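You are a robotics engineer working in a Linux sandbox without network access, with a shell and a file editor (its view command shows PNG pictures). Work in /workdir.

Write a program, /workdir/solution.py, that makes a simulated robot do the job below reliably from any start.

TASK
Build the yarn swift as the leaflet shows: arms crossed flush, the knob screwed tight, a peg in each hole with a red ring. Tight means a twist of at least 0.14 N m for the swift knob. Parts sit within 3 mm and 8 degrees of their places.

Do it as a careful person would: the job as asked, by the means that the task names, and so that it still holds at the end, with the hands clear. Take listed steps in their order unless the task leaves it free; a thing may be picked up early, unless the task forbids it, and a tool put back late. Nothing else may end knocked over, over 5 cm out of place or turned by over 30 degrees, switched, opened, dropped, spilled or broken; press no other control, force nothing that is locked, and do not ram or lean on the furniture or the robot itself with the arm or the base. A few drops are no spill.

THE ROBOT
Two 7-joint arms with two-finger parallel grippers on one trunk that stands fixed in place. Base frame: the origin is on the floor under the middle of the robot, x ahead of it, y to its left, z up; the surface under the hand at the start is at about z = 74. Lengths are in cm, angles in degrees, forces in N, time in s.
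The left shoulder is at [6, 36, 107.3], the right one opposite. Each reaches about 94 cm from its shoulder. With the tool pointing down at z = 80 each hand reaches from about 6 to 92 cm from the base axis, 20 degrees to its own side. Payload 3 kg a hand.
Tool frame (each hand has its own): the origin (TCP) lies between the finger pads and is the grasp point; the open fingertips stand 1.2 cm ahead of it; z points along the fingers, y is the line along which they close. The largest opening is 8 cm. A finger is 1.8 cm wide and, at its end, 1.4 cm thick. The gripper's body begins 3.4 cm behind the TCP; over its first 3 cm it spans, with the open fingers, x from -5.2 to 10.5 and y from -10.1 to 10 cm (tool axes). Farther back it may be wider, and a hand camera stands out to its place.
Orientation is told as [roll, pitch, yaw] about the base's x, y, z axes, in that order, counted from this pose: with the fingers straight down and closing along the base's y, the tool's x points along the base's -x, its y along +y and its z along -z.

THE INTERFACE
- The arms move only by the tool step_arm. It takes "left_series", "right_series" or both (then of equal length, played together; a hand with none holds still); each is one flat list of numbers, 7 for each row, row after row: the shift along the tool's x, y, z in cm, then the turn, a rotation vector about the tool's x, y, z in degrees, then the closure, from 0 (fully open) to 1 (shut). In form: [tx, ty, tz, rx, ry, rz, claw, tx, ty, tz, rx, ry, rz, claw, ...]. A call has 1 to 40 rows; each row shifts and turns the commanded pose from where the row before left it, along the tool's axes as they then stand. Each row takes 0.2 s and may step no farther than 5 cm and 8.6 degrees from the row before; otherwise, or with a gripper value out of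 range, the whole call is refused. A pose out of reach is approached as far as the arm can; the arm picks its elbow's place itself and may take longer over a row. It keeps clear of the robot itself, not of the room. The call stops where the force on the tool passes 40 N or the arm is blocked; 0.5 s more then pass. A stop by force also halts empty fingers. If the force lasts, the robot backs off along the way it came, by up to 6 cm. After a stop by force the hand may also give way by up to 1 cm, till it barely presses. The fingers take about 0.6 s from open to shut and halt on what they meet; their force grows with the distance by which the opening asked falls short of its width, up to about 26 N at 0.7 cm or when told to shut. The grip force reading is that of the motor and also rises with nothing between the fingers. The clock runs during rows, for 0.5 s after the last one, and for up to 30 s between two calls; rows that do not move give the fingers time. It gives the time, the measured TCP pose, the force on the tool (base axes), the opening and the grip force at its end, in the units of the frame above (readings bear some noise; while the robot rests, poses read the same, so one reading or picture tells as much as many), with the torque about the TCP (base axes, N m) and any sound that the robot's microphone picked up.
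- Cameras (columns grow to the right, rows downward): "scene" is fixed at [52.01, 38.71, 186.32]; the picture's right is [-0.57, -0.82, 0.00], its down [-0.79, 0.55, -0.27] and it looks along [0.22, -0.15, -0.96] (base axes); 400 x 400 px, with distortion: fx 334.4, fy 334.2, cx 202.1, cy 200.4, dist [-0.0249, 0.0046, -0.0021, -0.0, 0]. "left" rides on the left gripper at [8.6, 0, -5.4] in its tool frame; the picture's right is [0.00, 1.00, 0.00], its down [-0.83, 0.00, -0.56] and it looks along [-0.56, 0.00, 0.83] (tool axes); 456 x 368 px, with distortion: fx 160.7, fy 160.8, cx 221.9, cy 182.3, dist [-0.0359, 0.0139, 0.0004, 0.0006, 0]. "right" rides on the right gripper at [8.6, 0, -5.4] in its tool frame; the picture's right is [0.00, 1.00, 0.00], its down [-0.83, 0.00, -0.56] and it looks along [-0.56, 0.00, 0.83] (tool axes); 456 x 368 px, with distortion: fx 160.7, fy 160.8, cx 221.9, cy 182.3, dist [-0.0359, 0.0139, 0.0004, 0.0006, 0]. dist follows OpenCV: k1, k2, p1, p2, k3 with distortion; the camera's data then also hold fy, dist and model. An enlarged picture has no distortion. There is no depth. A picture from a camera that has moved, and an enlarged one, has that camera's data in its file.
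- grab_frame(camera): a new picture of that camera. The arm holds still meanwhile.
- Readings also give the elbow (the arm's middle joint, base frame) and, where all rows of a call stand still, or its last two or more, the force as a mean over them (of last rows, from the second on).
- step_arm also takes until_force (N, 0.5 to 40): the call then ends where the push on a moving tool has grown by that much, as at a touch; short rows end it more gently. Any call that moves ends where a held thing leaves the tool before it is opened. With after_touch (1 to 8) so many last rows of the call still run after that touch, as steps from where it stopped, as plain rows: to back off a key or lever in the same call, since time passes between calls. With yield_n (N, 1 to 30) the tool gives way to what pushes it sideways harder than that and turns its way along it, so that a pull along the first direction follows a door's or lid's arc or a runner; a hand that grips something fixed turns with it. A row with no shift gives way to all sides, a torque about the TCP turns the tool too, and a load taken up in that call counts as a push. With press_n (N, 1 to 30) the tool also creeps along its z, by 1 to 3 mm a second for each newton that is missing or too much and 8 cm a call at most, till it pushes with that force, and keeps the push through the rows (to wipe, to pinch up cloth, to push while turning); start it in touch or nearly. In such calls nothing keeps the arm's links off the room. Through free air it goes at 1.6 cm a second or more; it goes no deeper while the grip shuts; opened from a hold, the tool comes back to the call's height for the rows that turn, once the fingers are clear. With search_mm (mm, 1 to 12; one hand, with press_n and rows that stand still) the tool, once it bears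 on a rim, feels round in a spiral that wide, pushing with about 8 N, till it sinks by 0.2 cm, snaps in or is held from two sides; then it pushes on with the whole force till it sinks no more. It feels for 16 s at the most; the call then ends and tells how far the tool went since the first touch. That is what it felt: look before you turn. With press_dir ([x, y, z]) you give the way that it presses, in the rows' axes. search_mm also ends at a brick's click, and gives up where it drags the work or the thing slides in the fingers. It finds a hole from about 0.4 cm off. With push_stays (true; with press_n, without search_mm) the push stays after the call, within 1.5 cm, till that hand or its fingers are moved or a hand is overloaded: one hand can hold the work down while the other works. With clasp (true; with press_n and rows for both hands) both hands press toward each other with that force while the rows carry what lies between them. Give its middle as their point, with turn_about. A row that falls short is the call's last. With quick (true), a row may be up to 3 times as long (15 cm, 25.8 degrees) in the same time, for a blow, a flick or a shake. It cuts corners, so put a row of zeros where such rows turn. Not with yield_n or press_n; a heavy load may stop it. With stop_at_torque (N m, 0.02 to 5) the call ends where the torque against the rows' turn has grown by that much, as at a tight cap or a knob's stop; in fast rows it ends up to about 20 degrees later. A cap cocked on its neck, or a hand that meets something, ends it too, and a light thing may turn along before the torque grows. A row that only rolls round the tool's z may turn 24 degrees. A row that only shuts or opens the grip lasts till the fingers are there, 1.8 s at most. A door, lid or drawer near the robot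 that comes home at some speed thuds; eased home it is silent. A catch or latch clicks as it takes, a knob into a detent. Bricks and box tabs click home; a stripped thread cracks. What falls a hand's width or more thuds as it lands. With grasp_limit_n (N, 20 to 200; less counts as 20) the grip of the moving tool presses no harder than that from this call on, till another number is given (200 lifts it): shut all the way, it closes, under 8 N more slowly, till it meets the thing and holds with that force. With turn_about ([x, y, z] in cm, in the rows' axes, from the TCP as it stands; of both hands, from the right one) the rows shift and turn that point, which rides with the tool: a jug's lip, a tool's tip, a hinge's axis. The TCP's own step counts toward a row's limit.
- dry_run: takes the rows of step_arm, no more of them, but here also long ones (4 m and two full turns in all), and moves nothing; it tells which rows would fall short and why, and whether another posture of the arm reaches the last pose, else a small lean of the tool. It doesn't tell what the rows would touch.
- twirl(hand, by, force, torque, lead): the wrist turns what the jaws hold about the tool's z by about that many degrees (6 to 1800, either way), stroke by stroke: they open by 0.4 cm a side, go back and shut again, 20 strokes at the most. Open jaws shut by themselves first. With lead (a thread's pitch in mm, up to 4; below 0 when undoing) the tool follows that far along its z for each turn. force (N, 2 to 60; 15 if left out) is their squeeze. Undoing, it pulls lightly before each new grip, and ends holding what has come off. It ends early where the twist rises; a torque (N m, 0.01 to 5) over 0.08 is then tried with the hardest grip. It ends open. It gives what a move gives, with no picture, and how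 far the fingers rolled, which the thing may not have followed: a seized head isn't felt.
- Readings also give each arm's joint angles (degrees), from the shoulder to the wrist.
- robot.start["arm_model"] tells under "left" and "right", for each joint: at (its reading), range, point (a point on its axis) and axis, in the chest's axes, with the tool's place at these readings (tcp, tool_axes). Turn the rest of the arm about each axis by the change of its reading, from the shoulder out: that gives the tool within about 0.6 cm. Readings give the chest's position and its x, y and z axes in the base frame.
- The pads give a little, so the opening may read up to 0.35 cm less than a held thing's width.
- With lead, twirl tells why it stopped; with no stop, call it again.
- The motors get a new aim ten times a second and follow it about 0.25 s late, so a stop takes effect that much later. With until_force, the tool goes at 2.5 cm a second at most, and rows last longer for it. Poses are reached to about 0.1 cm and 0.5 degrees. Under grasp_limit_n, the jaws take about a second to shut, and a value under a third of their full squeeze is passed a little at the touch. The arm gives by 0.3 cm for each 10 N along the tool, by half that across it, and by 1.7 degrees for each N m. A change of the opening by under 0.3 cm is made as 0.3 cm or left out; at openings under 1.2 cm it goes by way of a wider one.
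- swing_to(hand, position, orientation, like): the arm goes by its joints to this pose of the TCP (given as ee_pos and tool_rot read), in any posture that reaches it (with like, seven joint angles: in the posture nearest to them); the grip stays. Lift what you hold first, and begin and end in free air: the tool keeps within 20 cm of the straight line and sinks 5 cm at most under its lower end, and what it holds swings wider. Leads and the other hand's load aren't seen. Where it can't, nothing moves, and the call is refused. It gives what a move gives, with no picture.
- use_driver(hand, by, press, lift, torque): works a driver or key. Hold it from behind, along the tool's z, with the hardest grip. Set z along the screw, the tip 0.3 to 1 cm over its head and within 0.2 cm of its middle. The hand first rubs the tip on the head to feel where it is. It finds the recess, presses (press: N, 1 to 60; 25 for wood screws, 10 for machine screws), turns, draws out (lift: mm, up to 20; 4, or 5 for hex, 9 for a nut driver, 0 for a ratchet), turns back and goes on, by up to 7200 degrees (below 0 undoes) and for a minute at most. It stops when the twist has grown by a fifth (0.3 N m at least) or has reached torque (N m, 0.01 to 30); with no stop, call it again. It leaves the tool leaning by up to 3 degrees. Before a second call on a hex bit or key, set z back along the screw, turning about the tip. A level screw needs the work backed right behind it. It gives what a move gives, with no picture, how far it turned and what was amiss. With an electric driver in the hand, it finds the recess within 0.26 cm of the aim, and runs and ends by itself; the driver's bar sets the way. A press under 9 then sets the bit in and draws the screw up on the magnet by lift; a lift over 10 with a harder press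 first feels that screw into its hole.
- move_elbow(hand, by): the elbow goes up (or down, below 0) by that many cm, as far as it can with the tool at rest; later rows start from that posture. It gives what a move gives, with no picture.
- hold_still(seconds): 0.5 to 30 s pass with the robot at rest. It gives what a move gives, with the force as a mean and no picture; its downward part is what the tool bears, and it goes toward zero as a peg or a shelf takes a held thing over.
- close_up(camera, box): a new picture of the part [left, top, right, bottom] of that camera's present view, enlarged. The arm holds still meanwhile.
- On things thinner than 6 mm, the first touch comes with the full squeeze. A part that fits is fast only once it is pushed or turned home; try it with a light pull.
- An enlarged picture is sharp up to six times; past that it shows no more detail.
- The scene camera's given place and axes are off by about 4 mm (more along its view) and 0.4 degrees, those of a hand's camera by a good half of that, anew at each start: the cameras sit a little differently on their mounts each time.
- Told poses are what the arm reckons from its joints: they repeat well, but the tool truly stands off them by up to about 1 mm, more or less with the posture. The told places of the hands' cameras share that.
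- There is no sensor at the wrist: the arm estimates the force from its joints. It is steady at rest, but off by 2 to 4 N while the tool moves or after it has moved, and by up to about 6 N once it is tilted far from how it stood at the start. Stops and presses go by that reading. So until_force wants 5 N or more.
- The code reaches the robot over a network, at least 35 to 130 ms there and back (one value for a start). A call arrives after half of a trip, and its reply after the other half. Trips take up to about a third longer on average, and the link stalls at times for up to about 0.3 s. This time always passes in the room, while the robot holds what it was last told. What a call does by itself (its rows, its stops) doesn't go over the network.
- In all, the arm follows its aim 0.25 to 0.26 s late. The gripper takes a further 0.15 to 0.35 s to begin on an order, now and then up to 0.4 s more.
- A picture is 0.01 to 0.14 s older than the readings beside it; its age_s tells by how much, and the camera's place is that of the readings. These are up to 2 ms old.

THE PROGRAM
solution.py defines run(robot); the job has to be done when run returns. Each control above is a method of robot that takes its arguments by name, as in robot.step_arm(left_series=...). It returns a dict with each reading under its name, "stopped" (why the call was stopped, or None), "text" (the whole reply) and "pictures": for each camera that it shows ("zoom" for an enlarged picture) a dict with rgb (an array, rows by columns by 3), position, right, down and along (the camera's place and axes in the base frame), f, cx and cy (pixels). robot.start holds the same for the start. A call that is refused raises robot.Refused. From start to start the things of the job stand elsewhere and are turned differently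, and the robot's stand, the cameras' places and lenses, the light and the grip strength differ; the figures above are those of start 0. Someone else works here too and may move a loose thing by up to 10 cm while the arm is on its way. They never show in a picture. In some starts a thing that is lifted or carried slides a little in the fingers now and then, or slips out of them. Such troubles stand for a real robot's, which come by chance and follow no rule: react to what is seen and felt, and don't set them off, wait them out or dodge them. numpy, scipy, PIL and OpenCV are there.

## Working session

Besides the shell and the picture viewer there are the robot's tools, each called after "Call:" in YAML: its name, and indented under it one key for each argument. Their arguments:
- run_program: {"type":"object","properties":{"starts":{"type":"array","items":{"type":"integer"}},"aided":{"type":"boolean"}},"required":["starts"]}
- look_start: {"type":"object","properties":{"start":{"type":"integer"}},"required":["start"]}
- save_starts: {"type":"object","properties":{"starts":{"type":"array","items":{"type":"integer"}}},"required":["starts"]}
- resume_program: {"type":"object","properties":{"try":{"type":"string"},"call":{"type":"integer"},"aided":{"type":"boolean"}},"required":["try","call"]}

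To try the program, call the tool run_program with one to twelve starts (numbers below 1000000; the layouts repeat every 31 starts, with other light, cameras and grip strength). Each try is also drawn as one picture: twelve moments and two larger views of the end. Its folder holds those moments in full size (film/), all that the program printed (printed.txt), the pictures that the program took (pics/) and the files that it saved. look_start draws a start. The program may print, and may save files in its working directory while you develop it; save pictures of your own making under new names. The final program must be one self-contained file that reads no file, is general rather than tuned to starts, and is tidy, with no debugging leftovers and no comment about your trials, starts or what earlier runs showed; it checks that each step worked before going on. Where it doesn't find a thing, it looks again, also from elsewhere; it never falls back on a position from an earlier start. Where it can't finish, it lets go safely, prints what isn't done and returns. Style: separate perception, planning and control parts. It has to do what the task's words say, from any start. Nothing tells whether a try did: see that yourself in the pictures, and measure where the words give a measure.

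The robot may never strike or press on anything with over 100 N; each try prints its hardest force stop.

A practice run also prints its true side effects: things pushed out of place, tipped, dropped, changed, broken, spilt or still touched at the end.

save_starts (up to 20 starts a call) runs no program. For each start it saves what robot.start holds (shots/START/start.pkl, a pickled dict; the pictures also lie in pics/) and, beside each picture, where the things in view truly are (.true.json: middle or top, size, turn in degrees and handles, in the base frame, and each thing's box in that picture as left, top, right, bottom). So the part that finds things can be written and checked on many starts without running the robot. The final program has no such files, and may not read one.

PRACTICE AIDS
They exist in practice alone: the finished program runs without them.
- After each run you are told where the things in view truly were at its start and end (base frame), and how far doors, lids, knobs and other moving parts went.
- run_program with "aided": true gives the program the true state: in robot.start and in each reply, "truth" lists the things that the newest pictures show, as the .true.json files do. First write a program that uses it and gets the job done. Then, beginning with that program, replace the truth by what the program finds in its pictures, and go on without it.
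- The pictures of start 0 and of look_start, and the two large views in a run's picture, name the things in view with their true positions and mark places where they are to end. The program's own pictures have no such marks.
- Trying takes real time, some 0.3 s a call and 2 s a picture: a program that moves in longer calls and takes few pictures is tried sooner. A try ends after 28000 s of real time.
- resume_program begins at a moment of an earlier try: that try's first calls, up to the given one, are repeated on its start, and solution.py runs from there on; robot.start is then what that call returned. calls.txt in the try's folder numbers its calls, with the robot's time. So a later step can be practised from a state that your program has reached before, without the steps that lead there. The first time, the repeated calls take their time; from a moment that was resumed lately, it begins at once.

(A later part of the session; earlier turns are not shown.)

```bash
cd /workdir && cat src/14_observer.py src/30_control.py
```

```text
# =============================================================================
# Perception: keeping the world up to date
# =============================================================================

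# The regions of a part, in its own frame, of which enlarged pictures are taken.
FOCUS = {"foot": [box(2.4, 2.4, 3.0, SPINDLE_TOP)], "ring": [box(1.5, 1.5, 0, 1)], "knob": [box(1.7, 1.7, 0, 2.6)],
         "lower arm": [box(2.8, 1.7, 0, 2)], "upper arm": [box(2.8, 1.7, 0, 2)], "rack": [box(10, 2.2, 0, 2)],
         "peg": [box(0.9, 0.9, 0, 3.2), box(0.9, 0.9, 7.5, PEG_LENGTH)]}


def corners(region, margin):
    low, high = np.array(region, float)
    return np.array(list(itertools.product(*zip(low - margin, high + margin))))


class Observer:
    """Measures where the things are in the pictures of the hands' cameras."""

    def __init__(self, world):
        self.world = world

    def screens(self, hand, name):
        """Everything that may hide a part from this hand's camera."""
        screens = self.world.screens([name])
        if hand.load not in (None, name):
            screens.append((hand.load_pose, part_of(hand.load).boxes))
        return screens

    @staticmethod
    def past_load(hand):
        """A wide view in which the hand's load is left out."""
        return hand.look().behind([(hand.load_pose, part_of(hand.load).boxes)] if hand.load else [])

    def fit(self, hand, wide, name, pose, spread, focus=None):
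        """A part's pose from the wide view and from enlarged pictures; None if it isn't there."""
        shape, screens = part_of(name).shape, self.screens(hand, name)
        if max(spread[:3]) > 0.9:
            pose = fit_outline([wide.behind(screens)], shape, pose, spread).pose
            spread = 0.5 * np.array(spread)
        views = [wide] + [hand.look_closer(wide, carry(pose, corners(region, max(spread[:3]))))
                          for region in focus or FOCUS[kind_of(name)]]
        match = fit_outline([view.behind(screens) for view in views], shape, pose, spread)
        return match.pose if match.support > 0.6 and match.count > 40 else None

    def locate(self, hand, wide, name, spread, focus=None):
        """Measures a part that stands near where it was last seen."""
        pose = self.fit(hand, wide, name, self.world.poses[name], spread, focus)
        if pose is None:
            self.world.forget(name)
            raise Setback(f"the {name} isn't where it was last seen")
        self.world.move(name, pose)
        return pose

    def measure_load(self, hand, wide):
        """Measures how the part sits in the fingers."""
        for spread in ((0.4, 0.15, 0.4, 1, 3, 1), (1.5, 0.15, 1.5, 1, 15, 1)):
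            spread = spread[:5] + (spread[5] * (hand.load in ARMS),)
            pose = self.fit(hand, wide, hand.load, hand.load_pose, spread)
            if pose is not None:
                hand.held = inverse(wide.tool) @ pose
                return
        raise Setback(f"the {hand.load} can't be made out in the fingers")

    def depth_in_hole(self, hand, hole, focus):
        """How far the tip of the held peg is under the arm's top; an arm that it pushes on tips away."""
        pose = self.fit(hand, hand.look(), hole.arm, self.world.poses[hole.arm], (0.3, 0.3, 0.3, 1, 5, 2), focus)
        if pose is None:
            return 0.0
        x, y, z = carry(inverse(pose), hand.load_pose[:3, 3])
        return ARM_HEIGHT - z if np.hypot(x - hole.offset, y) < 0.6 else 0.0

    def vanished(self, view):
        """The things in whose place this view shows the bare table."""
        bare = (Survey.tint(view)[..., 0] < 0.06).astype(np.uint8)
        depth = cv2.distanceTransform(cv2.medianBlur(bare, 3), cv2.DIST_L2, 3)
        names = []
        for name, pose in self.world.poses.items():
            centres = placed_balls(name, pose)[:, :3]
            distances = np.linalg.norm(centres - view.eye, axis=-1)
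            misses = view.sample(depth, view.project(centres)) * distances / view.focal[0]
            if name not in self.world.mounted and (view.sees(centres) & (distances < 50) & (misses > 1)).mean() > 0.1:
                names.append(name)
        return names

    def watch(self, wide):
        """Raises a setback if something has left its place."""
        names = self.vanished(wide)
        for name in names:
            self.world.forget(name)
        if names:
            raise Setback("moved: " + ", ".join(names))

    def calibrate(self, hand, name, sightings):
        """Finds the camera's true place on the hand from pairs of views of one thing."""
        pose, mount, screens = self.world.poses[name], hand.mount, self.screens(hand, name)
        for reach in (0.9, 0.15):
            spread = (reach, reach, 0.1 + reach / 3, 0.3 + reach, 0.3 + reach, reach * (name == "rack"))
            for view in itertools.chain(*sightings):
                view.camera = view.tool @ mount
            matches = [fit_outline([view.behind(screens) for view in pair], part_of(name).shape, pose, spread)
                       for pair in sightings]
            matches = [match for match in matches if match.support > 0.6]
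            if len(matches) < len(sightings) - 1:
                self.world.forget(name)
                raise Setback(f"the {name} isn't where it was last seen")
            mount, pose, miss = fit_mount(matches, mount, pose)
        if miss > 0.6:
            raise Setback(f"the views of the {name} don't agree")
        hand.mount, hand.calibrated = mount, True
        self.world.move(name, pose)

    def read_rings(self, wide, name):
        """Notes how far from its middle an arm has the holes with red rings."""
        pose, logs = self.world.poses[name], np.log(wide.rgb + 6)
        redness = logs[..., 0] - logs[..., 1:].max(-1)
        scores = []
        for radius in HOLE_RADII:
            points = carry(pose, np.vstack([circle(0.84, (x, 0, ARM_HEIGHT), 0.2)[0] for x in (-radius, radius)]))
            points = points[wide.sees(points)]
            scores.append(np.median(wide.sample(redness, wide.project(points))) if len(points) > 8 else -np.inf)
        if np.isfinite(scores).all():
            self.world.red[name] = HOLE_RADII[int(np.argmax(scores))]

    def start_survey(self, views, hands):
        """Maps the table from these views, drops the things that have left their places, and finds the foot."""
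        world, survey = self.world, Survey(views)
        if not world.inset.any():
            world.inset = CELL * cv2.distanceTransform(survey.top, cv2.DIST_L2, 5)
            world.backdrop = survey.find_backdrop()
        for name in itertools.chain(*map(self.vanished, views)):
            world.forget(name)
        if "foot" not in world.poses and all(hand.load != "foot" for hand in hands):
            pose = survey.find_foot()
            if pose is not None:
                world.move("foot", pose)
        return survey

    def take_stock(self, survey, hands):
        """Searches for whatever isn't known; returns the names of what is still missing."""
        world, held = self.world, [hand.load for hand in hands]

        def missing(*names):
            return [name for name in names if name not in world.poses and name not in held]

        def note(found):
            for name, pose in found.items():
                if pose is not None:
                    world.move(name, pose)
                    survey.explain(placed_balls(name, pose))

        survey.explain(world.spheres()[len(world.backdrop):])
        for hand in hands:
            if hand.load:
                survey.explain(placed_balls(hand.load, hand.load_pose))
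        if missing(*ARMS):
            note(survey.find_arms(missing(*ARMS)))
        if missing("rack"):
            note({"rack": survey.find_rack()})
        if "rack" in world.poses:
            places = [world.poses["rack"] @ frame((x, 0, 0.5)) for x in RACK_HOLES]
            places = [pose for pose in places if not world.peg_at(pose[:3, 3]) and survey.peg_stands(pose)]
            note(dict(zip(missing(*PEGS), places)))
        if missing("ring", "knob"):
            note(survey.find_small_parts(missing("ring", "knob")))
        return missing("foot", "rack", *SEAT, *PEGS)

    def read_cross(self, hand, wide):
        """Finds how the arms on the spindle stand, after they may have turned."""
        world, tint = self.world, Survey.tint(wide)
        arms = [name for name in ARMS if name in world.mounted]
        along = np.r_[np.arange(-17, -8, 0.5), np.arange(8.5, 17.5, 0.5)]
        stations = [(x, y, SEAT["lower arm"] + 1.6) for x in along for y in (-1.2, 0, 1.2)]

        def tints(yaw, points):
            return wide.sample(tint, wide.project(carry(level(world.axis, yaw), points)))

        def cover(yaw):
            return sum(np.mean(tints(yaw + 90 * k, stations)[:, 0] > 0.14) for k in range(len(arms)))

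        def shade(yaw):
            red, _, bright = np.nanmedian(tints(yaw, [(x, 0, 7.0) for x in (-6, -5, -4, 4, 5, 6)]), 0)
            return red - bright

        yaw = max(np.arange(0, 180 / len(arms)), key=cover)
        if len(arms) == 2:
            yaw = min((yaw, yaw + 90), key=shade)
        for k, name in enumerate(arms):
            world.poses[name] = level(world.axis + SEAT[name] * UP, yaw + 90 * k)
        for name in [name for name in world.mounted if name in PEGS]:
            world.forget(name)
        self.locate(hand, wide, "foot", (1.2, 1.2, 0.2, 0, 0, 0))
        self.locate(hand, wide, arms[-1], (0.3, 0.3, 0.6, 0, 0, 5), [box(9, 1.7, 0, 2)])

    def read_pegs(self, hand, wide):
        """Finds which of the red holes have a peg."""
        world = self.world
        for hole in world.empty_holes():
            name = next((name for name in PEGS if name not in world.poses and name != hand.load), None)
            pose = name and self.fit(hand, wide, name, level(hole.position), (0.4, 0.4, 0.3, 2, 2, 0),
                                     [box(0.9, 0.9, TENON, PEG_LENGTH)])
            if pose is not None:
                world.mount(name, pose)


# =============================================================================
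# Control: one hand with its arm and its camera
# =============================================================================

def camera_pose(picture):
    axes = np.stack([picture["right"], picture["down"], picture["along"]], -1)
    return frame(picture["position"], Rotation.from_matrix(axes).as_matrix())


class Hand:
    """Moves one arm, works its fingers and takes pictures with its camera."""

    def __init__(self, robot, name):
        self.robot, self.name = robot, name
        self.reading = robot.start
        self.closure = 0.0
        self.load, self.held = None, None
        self.told_mount = inverse(self.pose) @ camera_pose(robot.start["pictures"][name])
        self.mount = self.told_mount
        self.calibrated = False

    def read(self, key):
        return self.reading[f"{self.name}_{key}"]

    @property
    def pose(self):
        return frame(self.read("ee_pos"), turn(*self.read("tool_rot")) @ TOOL_DOWN)

    @property
    def width(self):
        return self.read("width")

    @property
    def twist(self):
        return self.read("wrist_torque")[2]

    @property
    def load_pose(self):
        return self.pose @ self.held

    @property
    def grip(self):
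        """Where the tool stands in the frame of its load."""
        return inverse(self.held)

    # ---- moving ----

    def send(self, steps, **options):
        """Plays rows of six numbers with the present closure, and tells why they stopped."""
        series = [float(value) for step in steps for value in (*step, self.closure)]
        self.reading = self.robot.step_arm(**{f"{self.name}_series": series}, **options)
        if self.load and self.width < hold_of(self.load).width - 0.6:
            lost, self.load = self.load, None
            raise Setback(f"the {lost} slipped out of the fingers")
        return self.reading["stopped"]

    def follow(self, poses, **options):
        steps = []
        for before, after in zip([self.pose] + poses, poses):
            change = inverse(before) @ after
            steps.append(np.r_[change[:3, 3], Rotation.from_matrix(change[:3, :3]).as_rotvec(degrees=True)])
        for first in range(0, len(steps), 40):
            stopped = self.send(steps[first:first + 40], **options)
            if stopped:
                return stopped
        return None

    def glide(self, goal):
        """Goes straight to a pose through free air."""
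        step, swing = (3.0, 6.5) if self.load else (4.6, 8.2)
        stopped = self.follow(glide_path(self.name, self.pose, goal, step, swing))
        if stopped or not self.is_at(goal, 1.5, 6):
            raise Setback(f"the {self.name} hand didn't get to its place ({stopped})")

    def is_at(self, goal, distance, angle):
        error = inverse(self.pose) @ goal
        return (np.linalg.norm(error[:3, 3]) < distance
                and np.degrees(Rotation.from_matrix(error[:3, :3]).magnitude()) < angle)

    def settle(self, goal, tip=(0, 0, 0)):
        """Goes to a pose and takes out what error is left, judged at the point `tip` of the tool."""
        self.glide(goal)
        for _ in range(4):
            if np.linalg.norm(carry(self.pose, tip) - carry(goal, tip)) < 0.04 and self.is_at(goal, 0.2, 0.5):
                break
            self.glide(goal)

    def probe(self, goal, force=7.0, step=0.4):
        """Goes slowly toward a pose; True if it met something on the way."""
        return bool(self.follow(glide_path(self.name, self.pose, goal, step, 3.0), until_force=force))

    def roll(self, angle, advance=0.0, rate=20, **options):
        """Turns the tool about its own axis, clockwise as seen from above, by `rate` degrees a row."""
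        count = int(np.ceil(abs(angle) / rate)) or 1
        if self.send([np.array([0, 0, advance, 0, 0, angle]) / count] * count, **options):
            raise Setback(f"the {self.name} hand was stopped while it turned")

    def wiggle(self, radius):
        """Goes once round a small level circle under a light push down."""
        start = self.pose
        self.follow([shifted(start, radius * heading(angle)) for angle in range(0, 391, 30)] + [start],
                    press_n=3, press_dir=[float(value) for value in -start[2, :3]])

    def rise(self, height):
        self.glide(shifted(self.pose, height * UP))

    def rest(self):
        self.reading = self.robot.hold_still(seconds=0.5)

    def open(self, opening):
        self.load, self.closure = None, 1 - opening / 8
        self.send([np.zeros(6)])

    def close(self):
        self.closure = 1.0
        self.send([np.zeros(6)])

    # ---- looking ----

    def view(self, picture):
        tool = camera_pose(picture) @ inverse(self.told_mount)
        return View(picture, tool @ self.mount, tool, [(tool, hand_screens(self.width))])

    def look(self):
        self.rest()
        return self.view(self.robot.grab_frame(camera=self.name)["pictures"][self.name])

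    def look_closer(self, wide, points):
        """An enlarged picture of the part of the wide view that holds these points."""
        pixels = np.clip(wide.project(points), 0, wide.size)
        low, high = pixels.min(0), pixels.max(0)
        half = wide.size * np.clip(((high - low + 10) / wide.size).max(), 1 / 6, 1) / 2
        middle = np.clip((low + high) / 2, half, wide.size - half)
        reply = self.robot.close_up(camera=self.name, box=[float(v) for v in (*(middle - half), *(middle + half))])
        return self.view(reply["pictures"]["zoom"])
```

```bash
cd /workdir && cat src/20_plan.py
```

```text
# =============================================================================
# Planning: what is where, what the hands reach, and how they get there
# =============================================================================

SHOULDERS = {"left": np.array([6.0, 36.0, 107.3]), "right": np.array([6.0, -36.0, 107.3])}
WRIST_MIDDLE = {"left": -45.0, "right": 45.0}
WRIST_SPAN = 148.0
SWEEP = float(np.hypot(ARM_LENGTH / 2, ARM_WIDTH / 2))
LOOK_HEIGHT = 6.0

# width: across the part where it is held; tips: height of the fingertips over its underside.
Hold = namedtuple("Hold", "width openings tips tilts offsets")
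HOLDS = {
    "foot": Hold(0.8, (3.5,), 4.9, range(-30, 31, 5), (0,)),
    "ring": Hold(3.0, (5.0, 4.0), 0.18, range(-32, 33, 4), (0,)),
    "lower arm": Hold(3.4, (5.6, 4.4), 0.22, range(-28, 17, 4), (0, -2, 2)),
    "upper arm": Hold(3.4, (5.6, 4.4), 0.22, range(-28, 17, 4), (-3.2, 3.2, -3.8, 3.8)),
    "knob": Hold(3.4, (5.4, 4.4), 0.75, range(-32, 33, 4), (0,)),
    "peg": Hold(1.3, (3.4, 2.6), 7.0, range(-20, 21, 4), (0,)),
}

Grasp = namedtuple("Grasp", "hand pose grip opening cost")
Hole = namedtuple("Hole", "arm offset position")


def hold_of(name):
    return HOLDS[kind_of(name)]


def grip_on(name, tilt=0.0, offset=0.0):
    """Where the tool stands in the frame of a part that it holds."""
    lean = np.radians(abs(tilt))
    return tool_pose((offset, 0, hold_of(name).tips + 1.2 * np.cos(lean) + 0.7 * np.sin(lean)), 0, tilt)


def hand_boxes(opening):
    """The hand as boxes in its own frame: body, fittings, camera, wrist and fingers."""
    half = opening / 2
    boxes = [box(2.2, 10.2, -10.5, -3.5), box(3.2, 3.2, -11.0, -8.0), [(-5.3, -1.6, -8.3), (-2.2, 1.6, -4.0)],
             [(7.7, -1.4, -8.2), (10.6, 1.4, -4.7)], [(2.2, -0.7, -10.0), (8.0, 0.7, -6.5)],
             box(4.6, 10.0, -16.0, -10.5), box(5.5, 5.5, -26.0, -16.0)]
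    for near, far, wide, back, front in ((0.0, 1.45, 0.85, -0.9, 1.2), (0.6, 2.0, 1.05, -2.0, -0.9),
                                         (0.7, 2.7, 1.1, -3.5, -2.0)):
        boxes.append([(-wide, half + near, back), (wide, half + far, front)])
        boxes.append([(-wide, -half - far, back), (wide, -half - near, front)])
    return np.array(boxes)


def clearance(poses, boxes, spheres):
    """The least distance between the boxes, at any of the poses, and the spheres."""
    least = 10.0
    low, high = boxes[:, 0].min(0), boxes[:, 1].max(0)
    for pose in poses:
        local = (spheres[:, :3] - pose[:3, 3]) @ pose[:3, :3]
        near = ((local > low - 5) & (local < high + 5)).all(-1)
        if near.any():
            outside = np.maximum(np.maximum(boxes[:, 0] - local[near, None], local[near, None] - boxes[:, 1]), 0)
            least = min(least, (np.linalg.norm(outside, axis=-1).min(-1) - spheres[near, 3]).min())
    return least


def lowest(pose, boxes):
    """The height over the table of the lowest corner of the boxes."""
    return pose[2, 3] + (boxes * pose[2, :3]).min(1).sum(-1).min() - TABLE


def spare_reach(hand, tool):
    """How much farther the arm could stretch when the tool stands at this pose."""
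    offset, axis = tool[:3, 3] - SHOULDERS[hand], tool[:3, 2]
    outward = offset - (offset @ axis) * axis
    return 71.9 - np.linalg.norm(offset - 20.7 * axis - 8.8 * outward / np.linalg.norm(outward))


def bearing(hand, position):
    return azimuth(np.asarray(position)[:2] - SHOULDERS[hand][:2])


def wrist_turn(hand, tool):
    """The tool's yaw, counted from the middle of what the wrist allows there."""
    return wrapped(yaw_of(tool) - bearing(hand, tool[:3, 3]) - WRIST_MIDDLE[hand])


def wrist_yaw(hand, position, turned):
    return bearing(hand, position) + WRIST_MIDDLE[hand] + turned


def nearest_hand(position):
    return min(HANDS, key=lambda hand: gap(position, SHOULDERS[hand]))


def within_reach(hand, position, limit):
    """The position, drawn toward the shoulder till it is no farther away than the limit."""
    excess = max(gap(position, SHOULDERS[hand]) - limit, 0.0)
    return np.asarray(position, float) - excess * heading(bearing(hand, position))


def glide_path(hand, start, goal, step, swing):
    """Poses along a straight line, eased at both ends, turning the way that the wrist allows."""
    yaws = [wrist_yaw(hand, p[:3, 3], wrist_turn(hand, p)) for p in (start, goal)]
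    leans = [turn(z=-yaw) @ p[:3, :3] for yaw, p in zip(yaws, (start, goal))]
    bend = Rotation.from_matrix(leans[0].T @ leans[1]).as_rotvec()
    shift = goal[:3, 3] - start[:3, 3]
    need = max(np.linalg.norm(shift) / step, (abs(yaws[1] - yaws[0]) + np.degrees(np.linalg.norm(bend))) / swing)
    count = int(np.ceil(need + 2)) if need > 0.5 else 1
    speeds = np.minimum(np.minimum(np.arange(1, count + 1), np.arange(count, 0, -1)), 3)
    return [frame(start[:3, 3] + share * shift,
                  turn(z=yaws[0] + share * (yaws[1] - yaws[0])) @ leans[0]
                  @ Rotation.from_rotvec(share * bend).as_matrix())
            for share in np.cumsum(speeds) / speeds.sum()]


def orbit(tool, centre, angle):
    """The tool's pose after a turn about the vertical through `centre`."""
    return level(centre, angle) @ frame(-np.asarray(centre)) @ tool


class World:
    """Where the things are, as last seen, and which of them are on the swift."""

    def __init__(self):
        self.poses = {}
        self.mounted = []
        self.red = {}
        self.axis = np.zeros(3)
        self.backdrop = np.zeros((0, 4))
        self.inset = np.zeros(GRID.shape[:2])

    def move(self, name, pose):
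        """Notes a new pose; the swift goes along with its foot, and the cross with its arms."""
        change = np.eye(4)
        if name == "foot":
            change, self.axis = frame(pose[:3, 3] - self.axis), pose[:3, 3]
        elif name in ARMS and name in self.mounted:
            change = orbit(change, self.axis, yaw_of(pose) - yaw_of(self.poses[name]))
        for other in self.mounted:
            self.poses[other] = change @ self.poses[other]
        self.poses[name] = pose

    def mount(self, name, pose):
        self.poses[name] = pose
        self.mounted.append(name)

    def take(self, name):
        """Notes that a hand has lifted a part."""
        self.mounted = [other for other in self.mounted if other != name]
        del self.poses[name]

    def seated(self, name):
        return abs(self.poses[name][2, 3] - self.axis[2] - SEAT[name]) < 0.25

    def forget(self, name):
        """Drops a thing's place; what is threaded on the spindle stays there."""
        if name in PEGS and name in self.mounted:
            self.mounted.remove(name)
        if name not in self.mounted:
            self.poses.pop(name, None)

    def spheres(self, without=()):
        return np.vstack([self.backdrop] + [placed_balls(name, pose) for name, pose in self.poses.items()
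                                            if name not in without])

    def screens(self, without=()):
        return [(pose, part_of(name).boxes) for name, pose in self.poses.items() if name not in without]

    def edge_distance(self, position):
        """How far inside the table's edge a position lies."""
        cell = np.round((np.asarray(position)[:2] - GRID[0, 0]) / CELL).astype(int)
        return self.inset[tuple(np.clip(cell, 0, np.array(self.inset.shape) - 1))]

    def peg_at(self, position):
        return any(np.linalg.norm(self.poses[name][:3, 3] - position) < 2 for name in PEGS if name in self.poses)

    def hole(self, arm, offset):
        """A hole of an arm, with the position of a peg that is seated in it."""
        return Hole(arm, offset, carry(self.poses[arm], (offset, 0, ARM_HEIGHT - TENON)))

    def empty_holes(self):
        """The holes with red rings that have no peg yet."""
        holes = [self.hole(arm, way * self.red[arm]) for arm in ARMS for way in (-1, 1)]
        return [hole for hole in holes if not self.peg_at(hole.position)]


class Planner:
    """Chooses sites, grasps and routes that keep clear of everything in the world."""

    def __init__(self, world):
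        self.world = world

    # ---- single poses ----

    def obstacles(self, name, position):
        """What the hand has to clear when it works on a part at this position."""
        if position[2] < TABLE + 3:
            return self.world.spheres([name])
        return self.world.spheres([name, "foot", "ring"] + list(ARMS) * (name not in ARMS))

    def strain(self, hand, tool, opening, spheres):
        """What it costs to go straight down to this pose; infinite if it can't be done."""
        stages = [shifted(tool, rise * UP) for rise in (0, 1.5, 3, LOOK_HEIGHT)]
        spare = min(spare_reach(hand, stages[0]), spare_reach(hand, stages[-1]))
        boxes = hand_boxes(opening)
        if spare < 0.5 or abs(wrist_turn(hand, tool)) > WRIST_SPAN or lowest(tool, boxes[:7]) < 0.7:
            return np.inf
        room = clearance(stages, boxes, spheres)
        return np.inf if room < 0.25 else 3 * max(1.2 - room, 0) + 1.5 * max(2.0 - spare, 0)

    def grasps(self, name, pose, hands=HANDS, upright=False):
        """All ways to grip a part, before reach and room are looked at, the plainest first."""
        hold, options = hold_of(name), []
        for hand in hands:
            toward = bearing(hand, pose[:3, 3])
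            if name in ARMS:
                yaws = [yaw_of(pose), yaw_of(pose) + 180]
            else:
                yaws = toward + np.arange(-180, 180, 7.5)
            for yaw, tilt, offset in itertools.product(yaws, (0,) if upright else hold.tilts, hold.offsets):
                cost = abs(wrapped(yaw - toward)) / 90 + abs(tilt) / 8 + abs(offset) - min(np.abs(hold.offsets))
                options.append((cost + gap(pose[:3, 3], SHOULDERS[hand]) / 40, hand, yaw, tilt, offset))
        return sorted(options)

    def pick(self, name, then=lambda hand, grip: 0.0, hands=HANDS, upright=False, pose=None, extra=()):
        """The best grasp on a part, counting what `then` says it costs to go on with it."""
        pose = self.world.poses[name] if pose is None else pose
        spheres = np.vstack([self.obstacles(name, pose[:3, 3]), *extra])
        best, onward = None, {}
        for cost, hand, yaw, tilt, offset in self.grasps(name, pose, hands, upright):
            key = (hand, tilt, offset)
            if best and cost + min(onward.values()) > best.cost:
                break
            if onward.get(key) == np.inf:
                continue
            turned, grip = level(pose[:3, 3], yaw), grip_on(name, tilt, offset)
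            for narrower, opening in enumerate(hold_of(name).openings):
                total = cost + 0.7 * narrower + self.strain(hand, turned @ grip, opening, spheres)
                if total < np.inf:
                    if key not in onward:
                        onward[key] = then(hand, grip)
                    if total + onward[key] < (best.cost if best else np.inf):
                        best = Grasp(hand, turned, grip, opening, total + onward[key])
        return best

    def place(self, name, hand, grip, position, yaws=None, liked=None):
        """The best pose for a held part at a position, as (cost, pose)."""
        toward = bearing(hand, position)
        yaws = toward + np.arange(-180, 180, 15) if yaws is None else yaws
        liked = toward if liked is None else liked
        spheres, best = self.obstacles(name, position), (np.inf, None)
        for yaw in sorted(yaws, key=lambda y: abs(wrapped(y - liked))):
            cost, pose = abs(wrapped(yaw - liked)) / 90, level(position, yaw)
            if cost > best[0]:
                break
            cost += self.strain(hand, pose @ grip, hold_of(name).openings[-1], spheres)
            if cost < best[0]:
                best = (cost, pose)
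        return best

    def seat(self, name, hand, grip):
        """The best pose for a held part in its seat on the spindle, as (cost, pose)."""
        position = self.world.axis + SEAT[name] * UP
        if name == "upper arm":
            return self.place(name, hand, grip, position, yaw_of(self.world.poses["lower arm"]) + np.array([90, 270]))
        if name == "lower arm":
            yaws = bearing(hand, position) + np.arange(-180, 180, 15)
            return self.place(name, hand, grip, position, [yaw for yaw in yaws if self.leaves_room(yaw)],
                              wrist_yaw(hand, position, 0))
        if name == "knob":
            return self.place(name, hand, grip, position, liked=wrist_yaw(hand, position, 120))
        return self.place(name, hand, grip, position)

    def leaves_room(self, yaw):
        """Whether the upper arm can still be lifted when the lower one is mounted at this yaw."""
        if "upper arm" not in self.world.poses:
            return True
        upper = self.world.poses["upper arm"]
        local = np.abs(carry(inverse(upper), placed_balls("lower arm", level(self.world.axis, yaw))[:, :3]))
        return not any(((local[:, 0] < x) & (local[:, 1] < y)).any() for x, y in ((20.5, 4.7), (13.5, 5.5), (7, 13)))

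    def pick_for_seat(self, name, hands=HANDS, pose=None, extra=()):
        return self.pick(name, lambda hand, grip: self.seat(name, hand, grip)[0], hands, name == "knob", pose, extra)

    def best_hole(self, name, hand, grip):
        """The empty hole that suits a held peg best, the far ones first, as (cost, hole, pose)."""
        options = []
        for hole in self.world.empty_holes():
            cost, pose = self.place(name, hand, grip, hole.position)
            options.append((cost + 2 - gap(hole.position, SHOULDERS[hand]) / 50, hole, pose))
        return min(options, key=lambda option: option[0])

    def pick_for_hole(self, name, hands=HANDS):
        return self.pick(name, lambda hand, grip: self.best_hole(name, hand, grip)[0], hands)

    # ---- the building site, and spots to set things aside ----

    def site_cost(self, position):
        """How well a position suits the foot; infinite where the swift can't be built."""
        world = self.world
        lying = [name for name in world.poses if name not in world.mounted and name != "foot"]
        spheres = world.spheres(world.mounted + ["foot"])
        distances = np.hypot(*(spheres[:, :2] - position[:2]).T) - spheres[:, 3]
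        tall = (spheres[:, 2] + spheres[:, 3] > TABLE + 4) & (spheres[:, 2] - spheres[:, 3] < TABLE + 8)
        room = distances[tall].min(initial=50) - SWEEP
        if room < 0.7 or world.edge_distance(position) < 7.5:
            return np.inf
        cost = 0.6 * max(3 - room, 0) + 0.5 * max(9.5 - world.edge_distance(position), 0)
        for name in lying:
            spot = world.poses[name][:3, 3]
            hand, own = nearest_hand(spot), placed_balls(name, world.poses[name])
            reach = gap(position, SHOULDERS[hand])
            beside = (np.hypot(*(own[:, :2] - position[:2]).T) - own[:, 3]).min() - 8.0
            if name in ARMS:
                if reach > 77.5 or beside < 0.7 or gap(spot, position) < 12.5:
                    return np.inf
                cost += 0.15 * max(reach - 72, 0) + 0.3 * max(2.5 - beside, 0)
            elif name == "rack":
                if reach > 86 or beside < 1:
                    return np.inf
                cost += 0.15 * max(reach - 69, 0)
            elif name in SEAT:
                cost += 3.0 * (beside < 2) + 1.5 * (reach > 77.5 or name == "knob" and gap(spot, position) < 23)
        return cost

    def site(self):
        """The best position for the foot; it stays where it is if that is nearly as good."""
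        here = self.world.axis
        options = [(self.site_cost(here) - 2.5, here)]
        for x, y in itertools.product(np.arange(56, 86, 1.0), np.arange(-16, 44, 1.0)):
            position = np.array([x, y, TABLE])
            options.append((self.site_cost(position) + 0.02 * gap(position, here), position))
        cost, position = min(options, key=lambda option: option[0])
        return position if cost < np.inf else None

    def mountable(self, name, site):
        """Whether a small part can be taken from where it lies to the spindle when its turn comes."""
        return self.pick_for_seat(name, extra=[self.sweep_spheres(site)] * (name == "knob")) is not None

    def sweep_spheres(self, site):
        """The space that the cross may take when it stands at a site."""
        own = np.vstack([ball_ring(radius, 6.0, 1.2) for radius in np.arange(2.0, 17, 1.8)])
        return own + np.r_[site, 0]

    def spots(self, name, site):
        """Free positions on the table from which a small part can be mounted, the nearest first."""
        world, here = self.world, self.world.poses[name][:3, 3]
        spheres, sweep = world.spheres([name]), self.sweep_spheres(site)
        builders = [hand for hand in HANDS if gap(site, SHOULDERS[hand]) < 78]
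        positions = [np.array([x, y, TABLE]) for x in np.arange(56, 84, 2.5) for y in np.arange(-45, 70, 2.5)]
        for position in sorted(positions, key=lambda p: gap(p, here)):
            hands = [hand for hand in builders if gap(position, SHOULDERS[hand]) < 76]
            room = (np.hypot(*(spheres[:, :2] - position[:2]).T) - spheres[:, 3]).min()
            if hands and room > 6.5 and world.edge_distance(position) > 5 and gap(position, site) > 22:
                grasp = self.pick(name, hands=hands, upright=True, pose=level(position), extra=[sweep])
                if grasp and grasp.cost < 4.5:
                    yield position

    # ---- routes ----

    def route(self, hand, start, goal, opening, load=None):
        """Poses to glide through: straight up, across as low as is clear, and straight down."""
        name, held = load or (None, None)
        spheres, boxes = self.world.spheres([name]), hand_boxes(opening)

        def clear(a, b, margin):
            path = [a] + glide_path(hand, a, b, 2.0, 6.0)
            if min(spare_reach(hand, p) for p in path) < 0.2 or clearance(path, boxes, spheres) < margin:
                return False
            loads = [p @ held for p in path] if name else []
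            return not name or (clearance(loads, part_of(name).boxes, spheres) > margin
                                and min(lowest(p, part_of(name).boxes) for p in loads) > 0.8)

        floor = min(start[2, 3], goal[2, 3])
        for margin, height in itertools.product((1.3, 0.5), np.arange(floor, max(floor + 1, TABLE + 36), 2.0)):
            a, b = (shifted(p, max(height - p[2, 3], 0) * UP) for p in (start, goal))
            inner = [frame(within_reach(hand, p[:3, 3], 62), p[:3, :3]) for p in (a, b)]
            for via in ([], inner[:1], inner[1:], inner):
                poses = [a] + via + [b]
                if all(clear(p, q, margin) for p, q in zip(poses, poses[1:])):
                    return poses + [goal]
        return None
```

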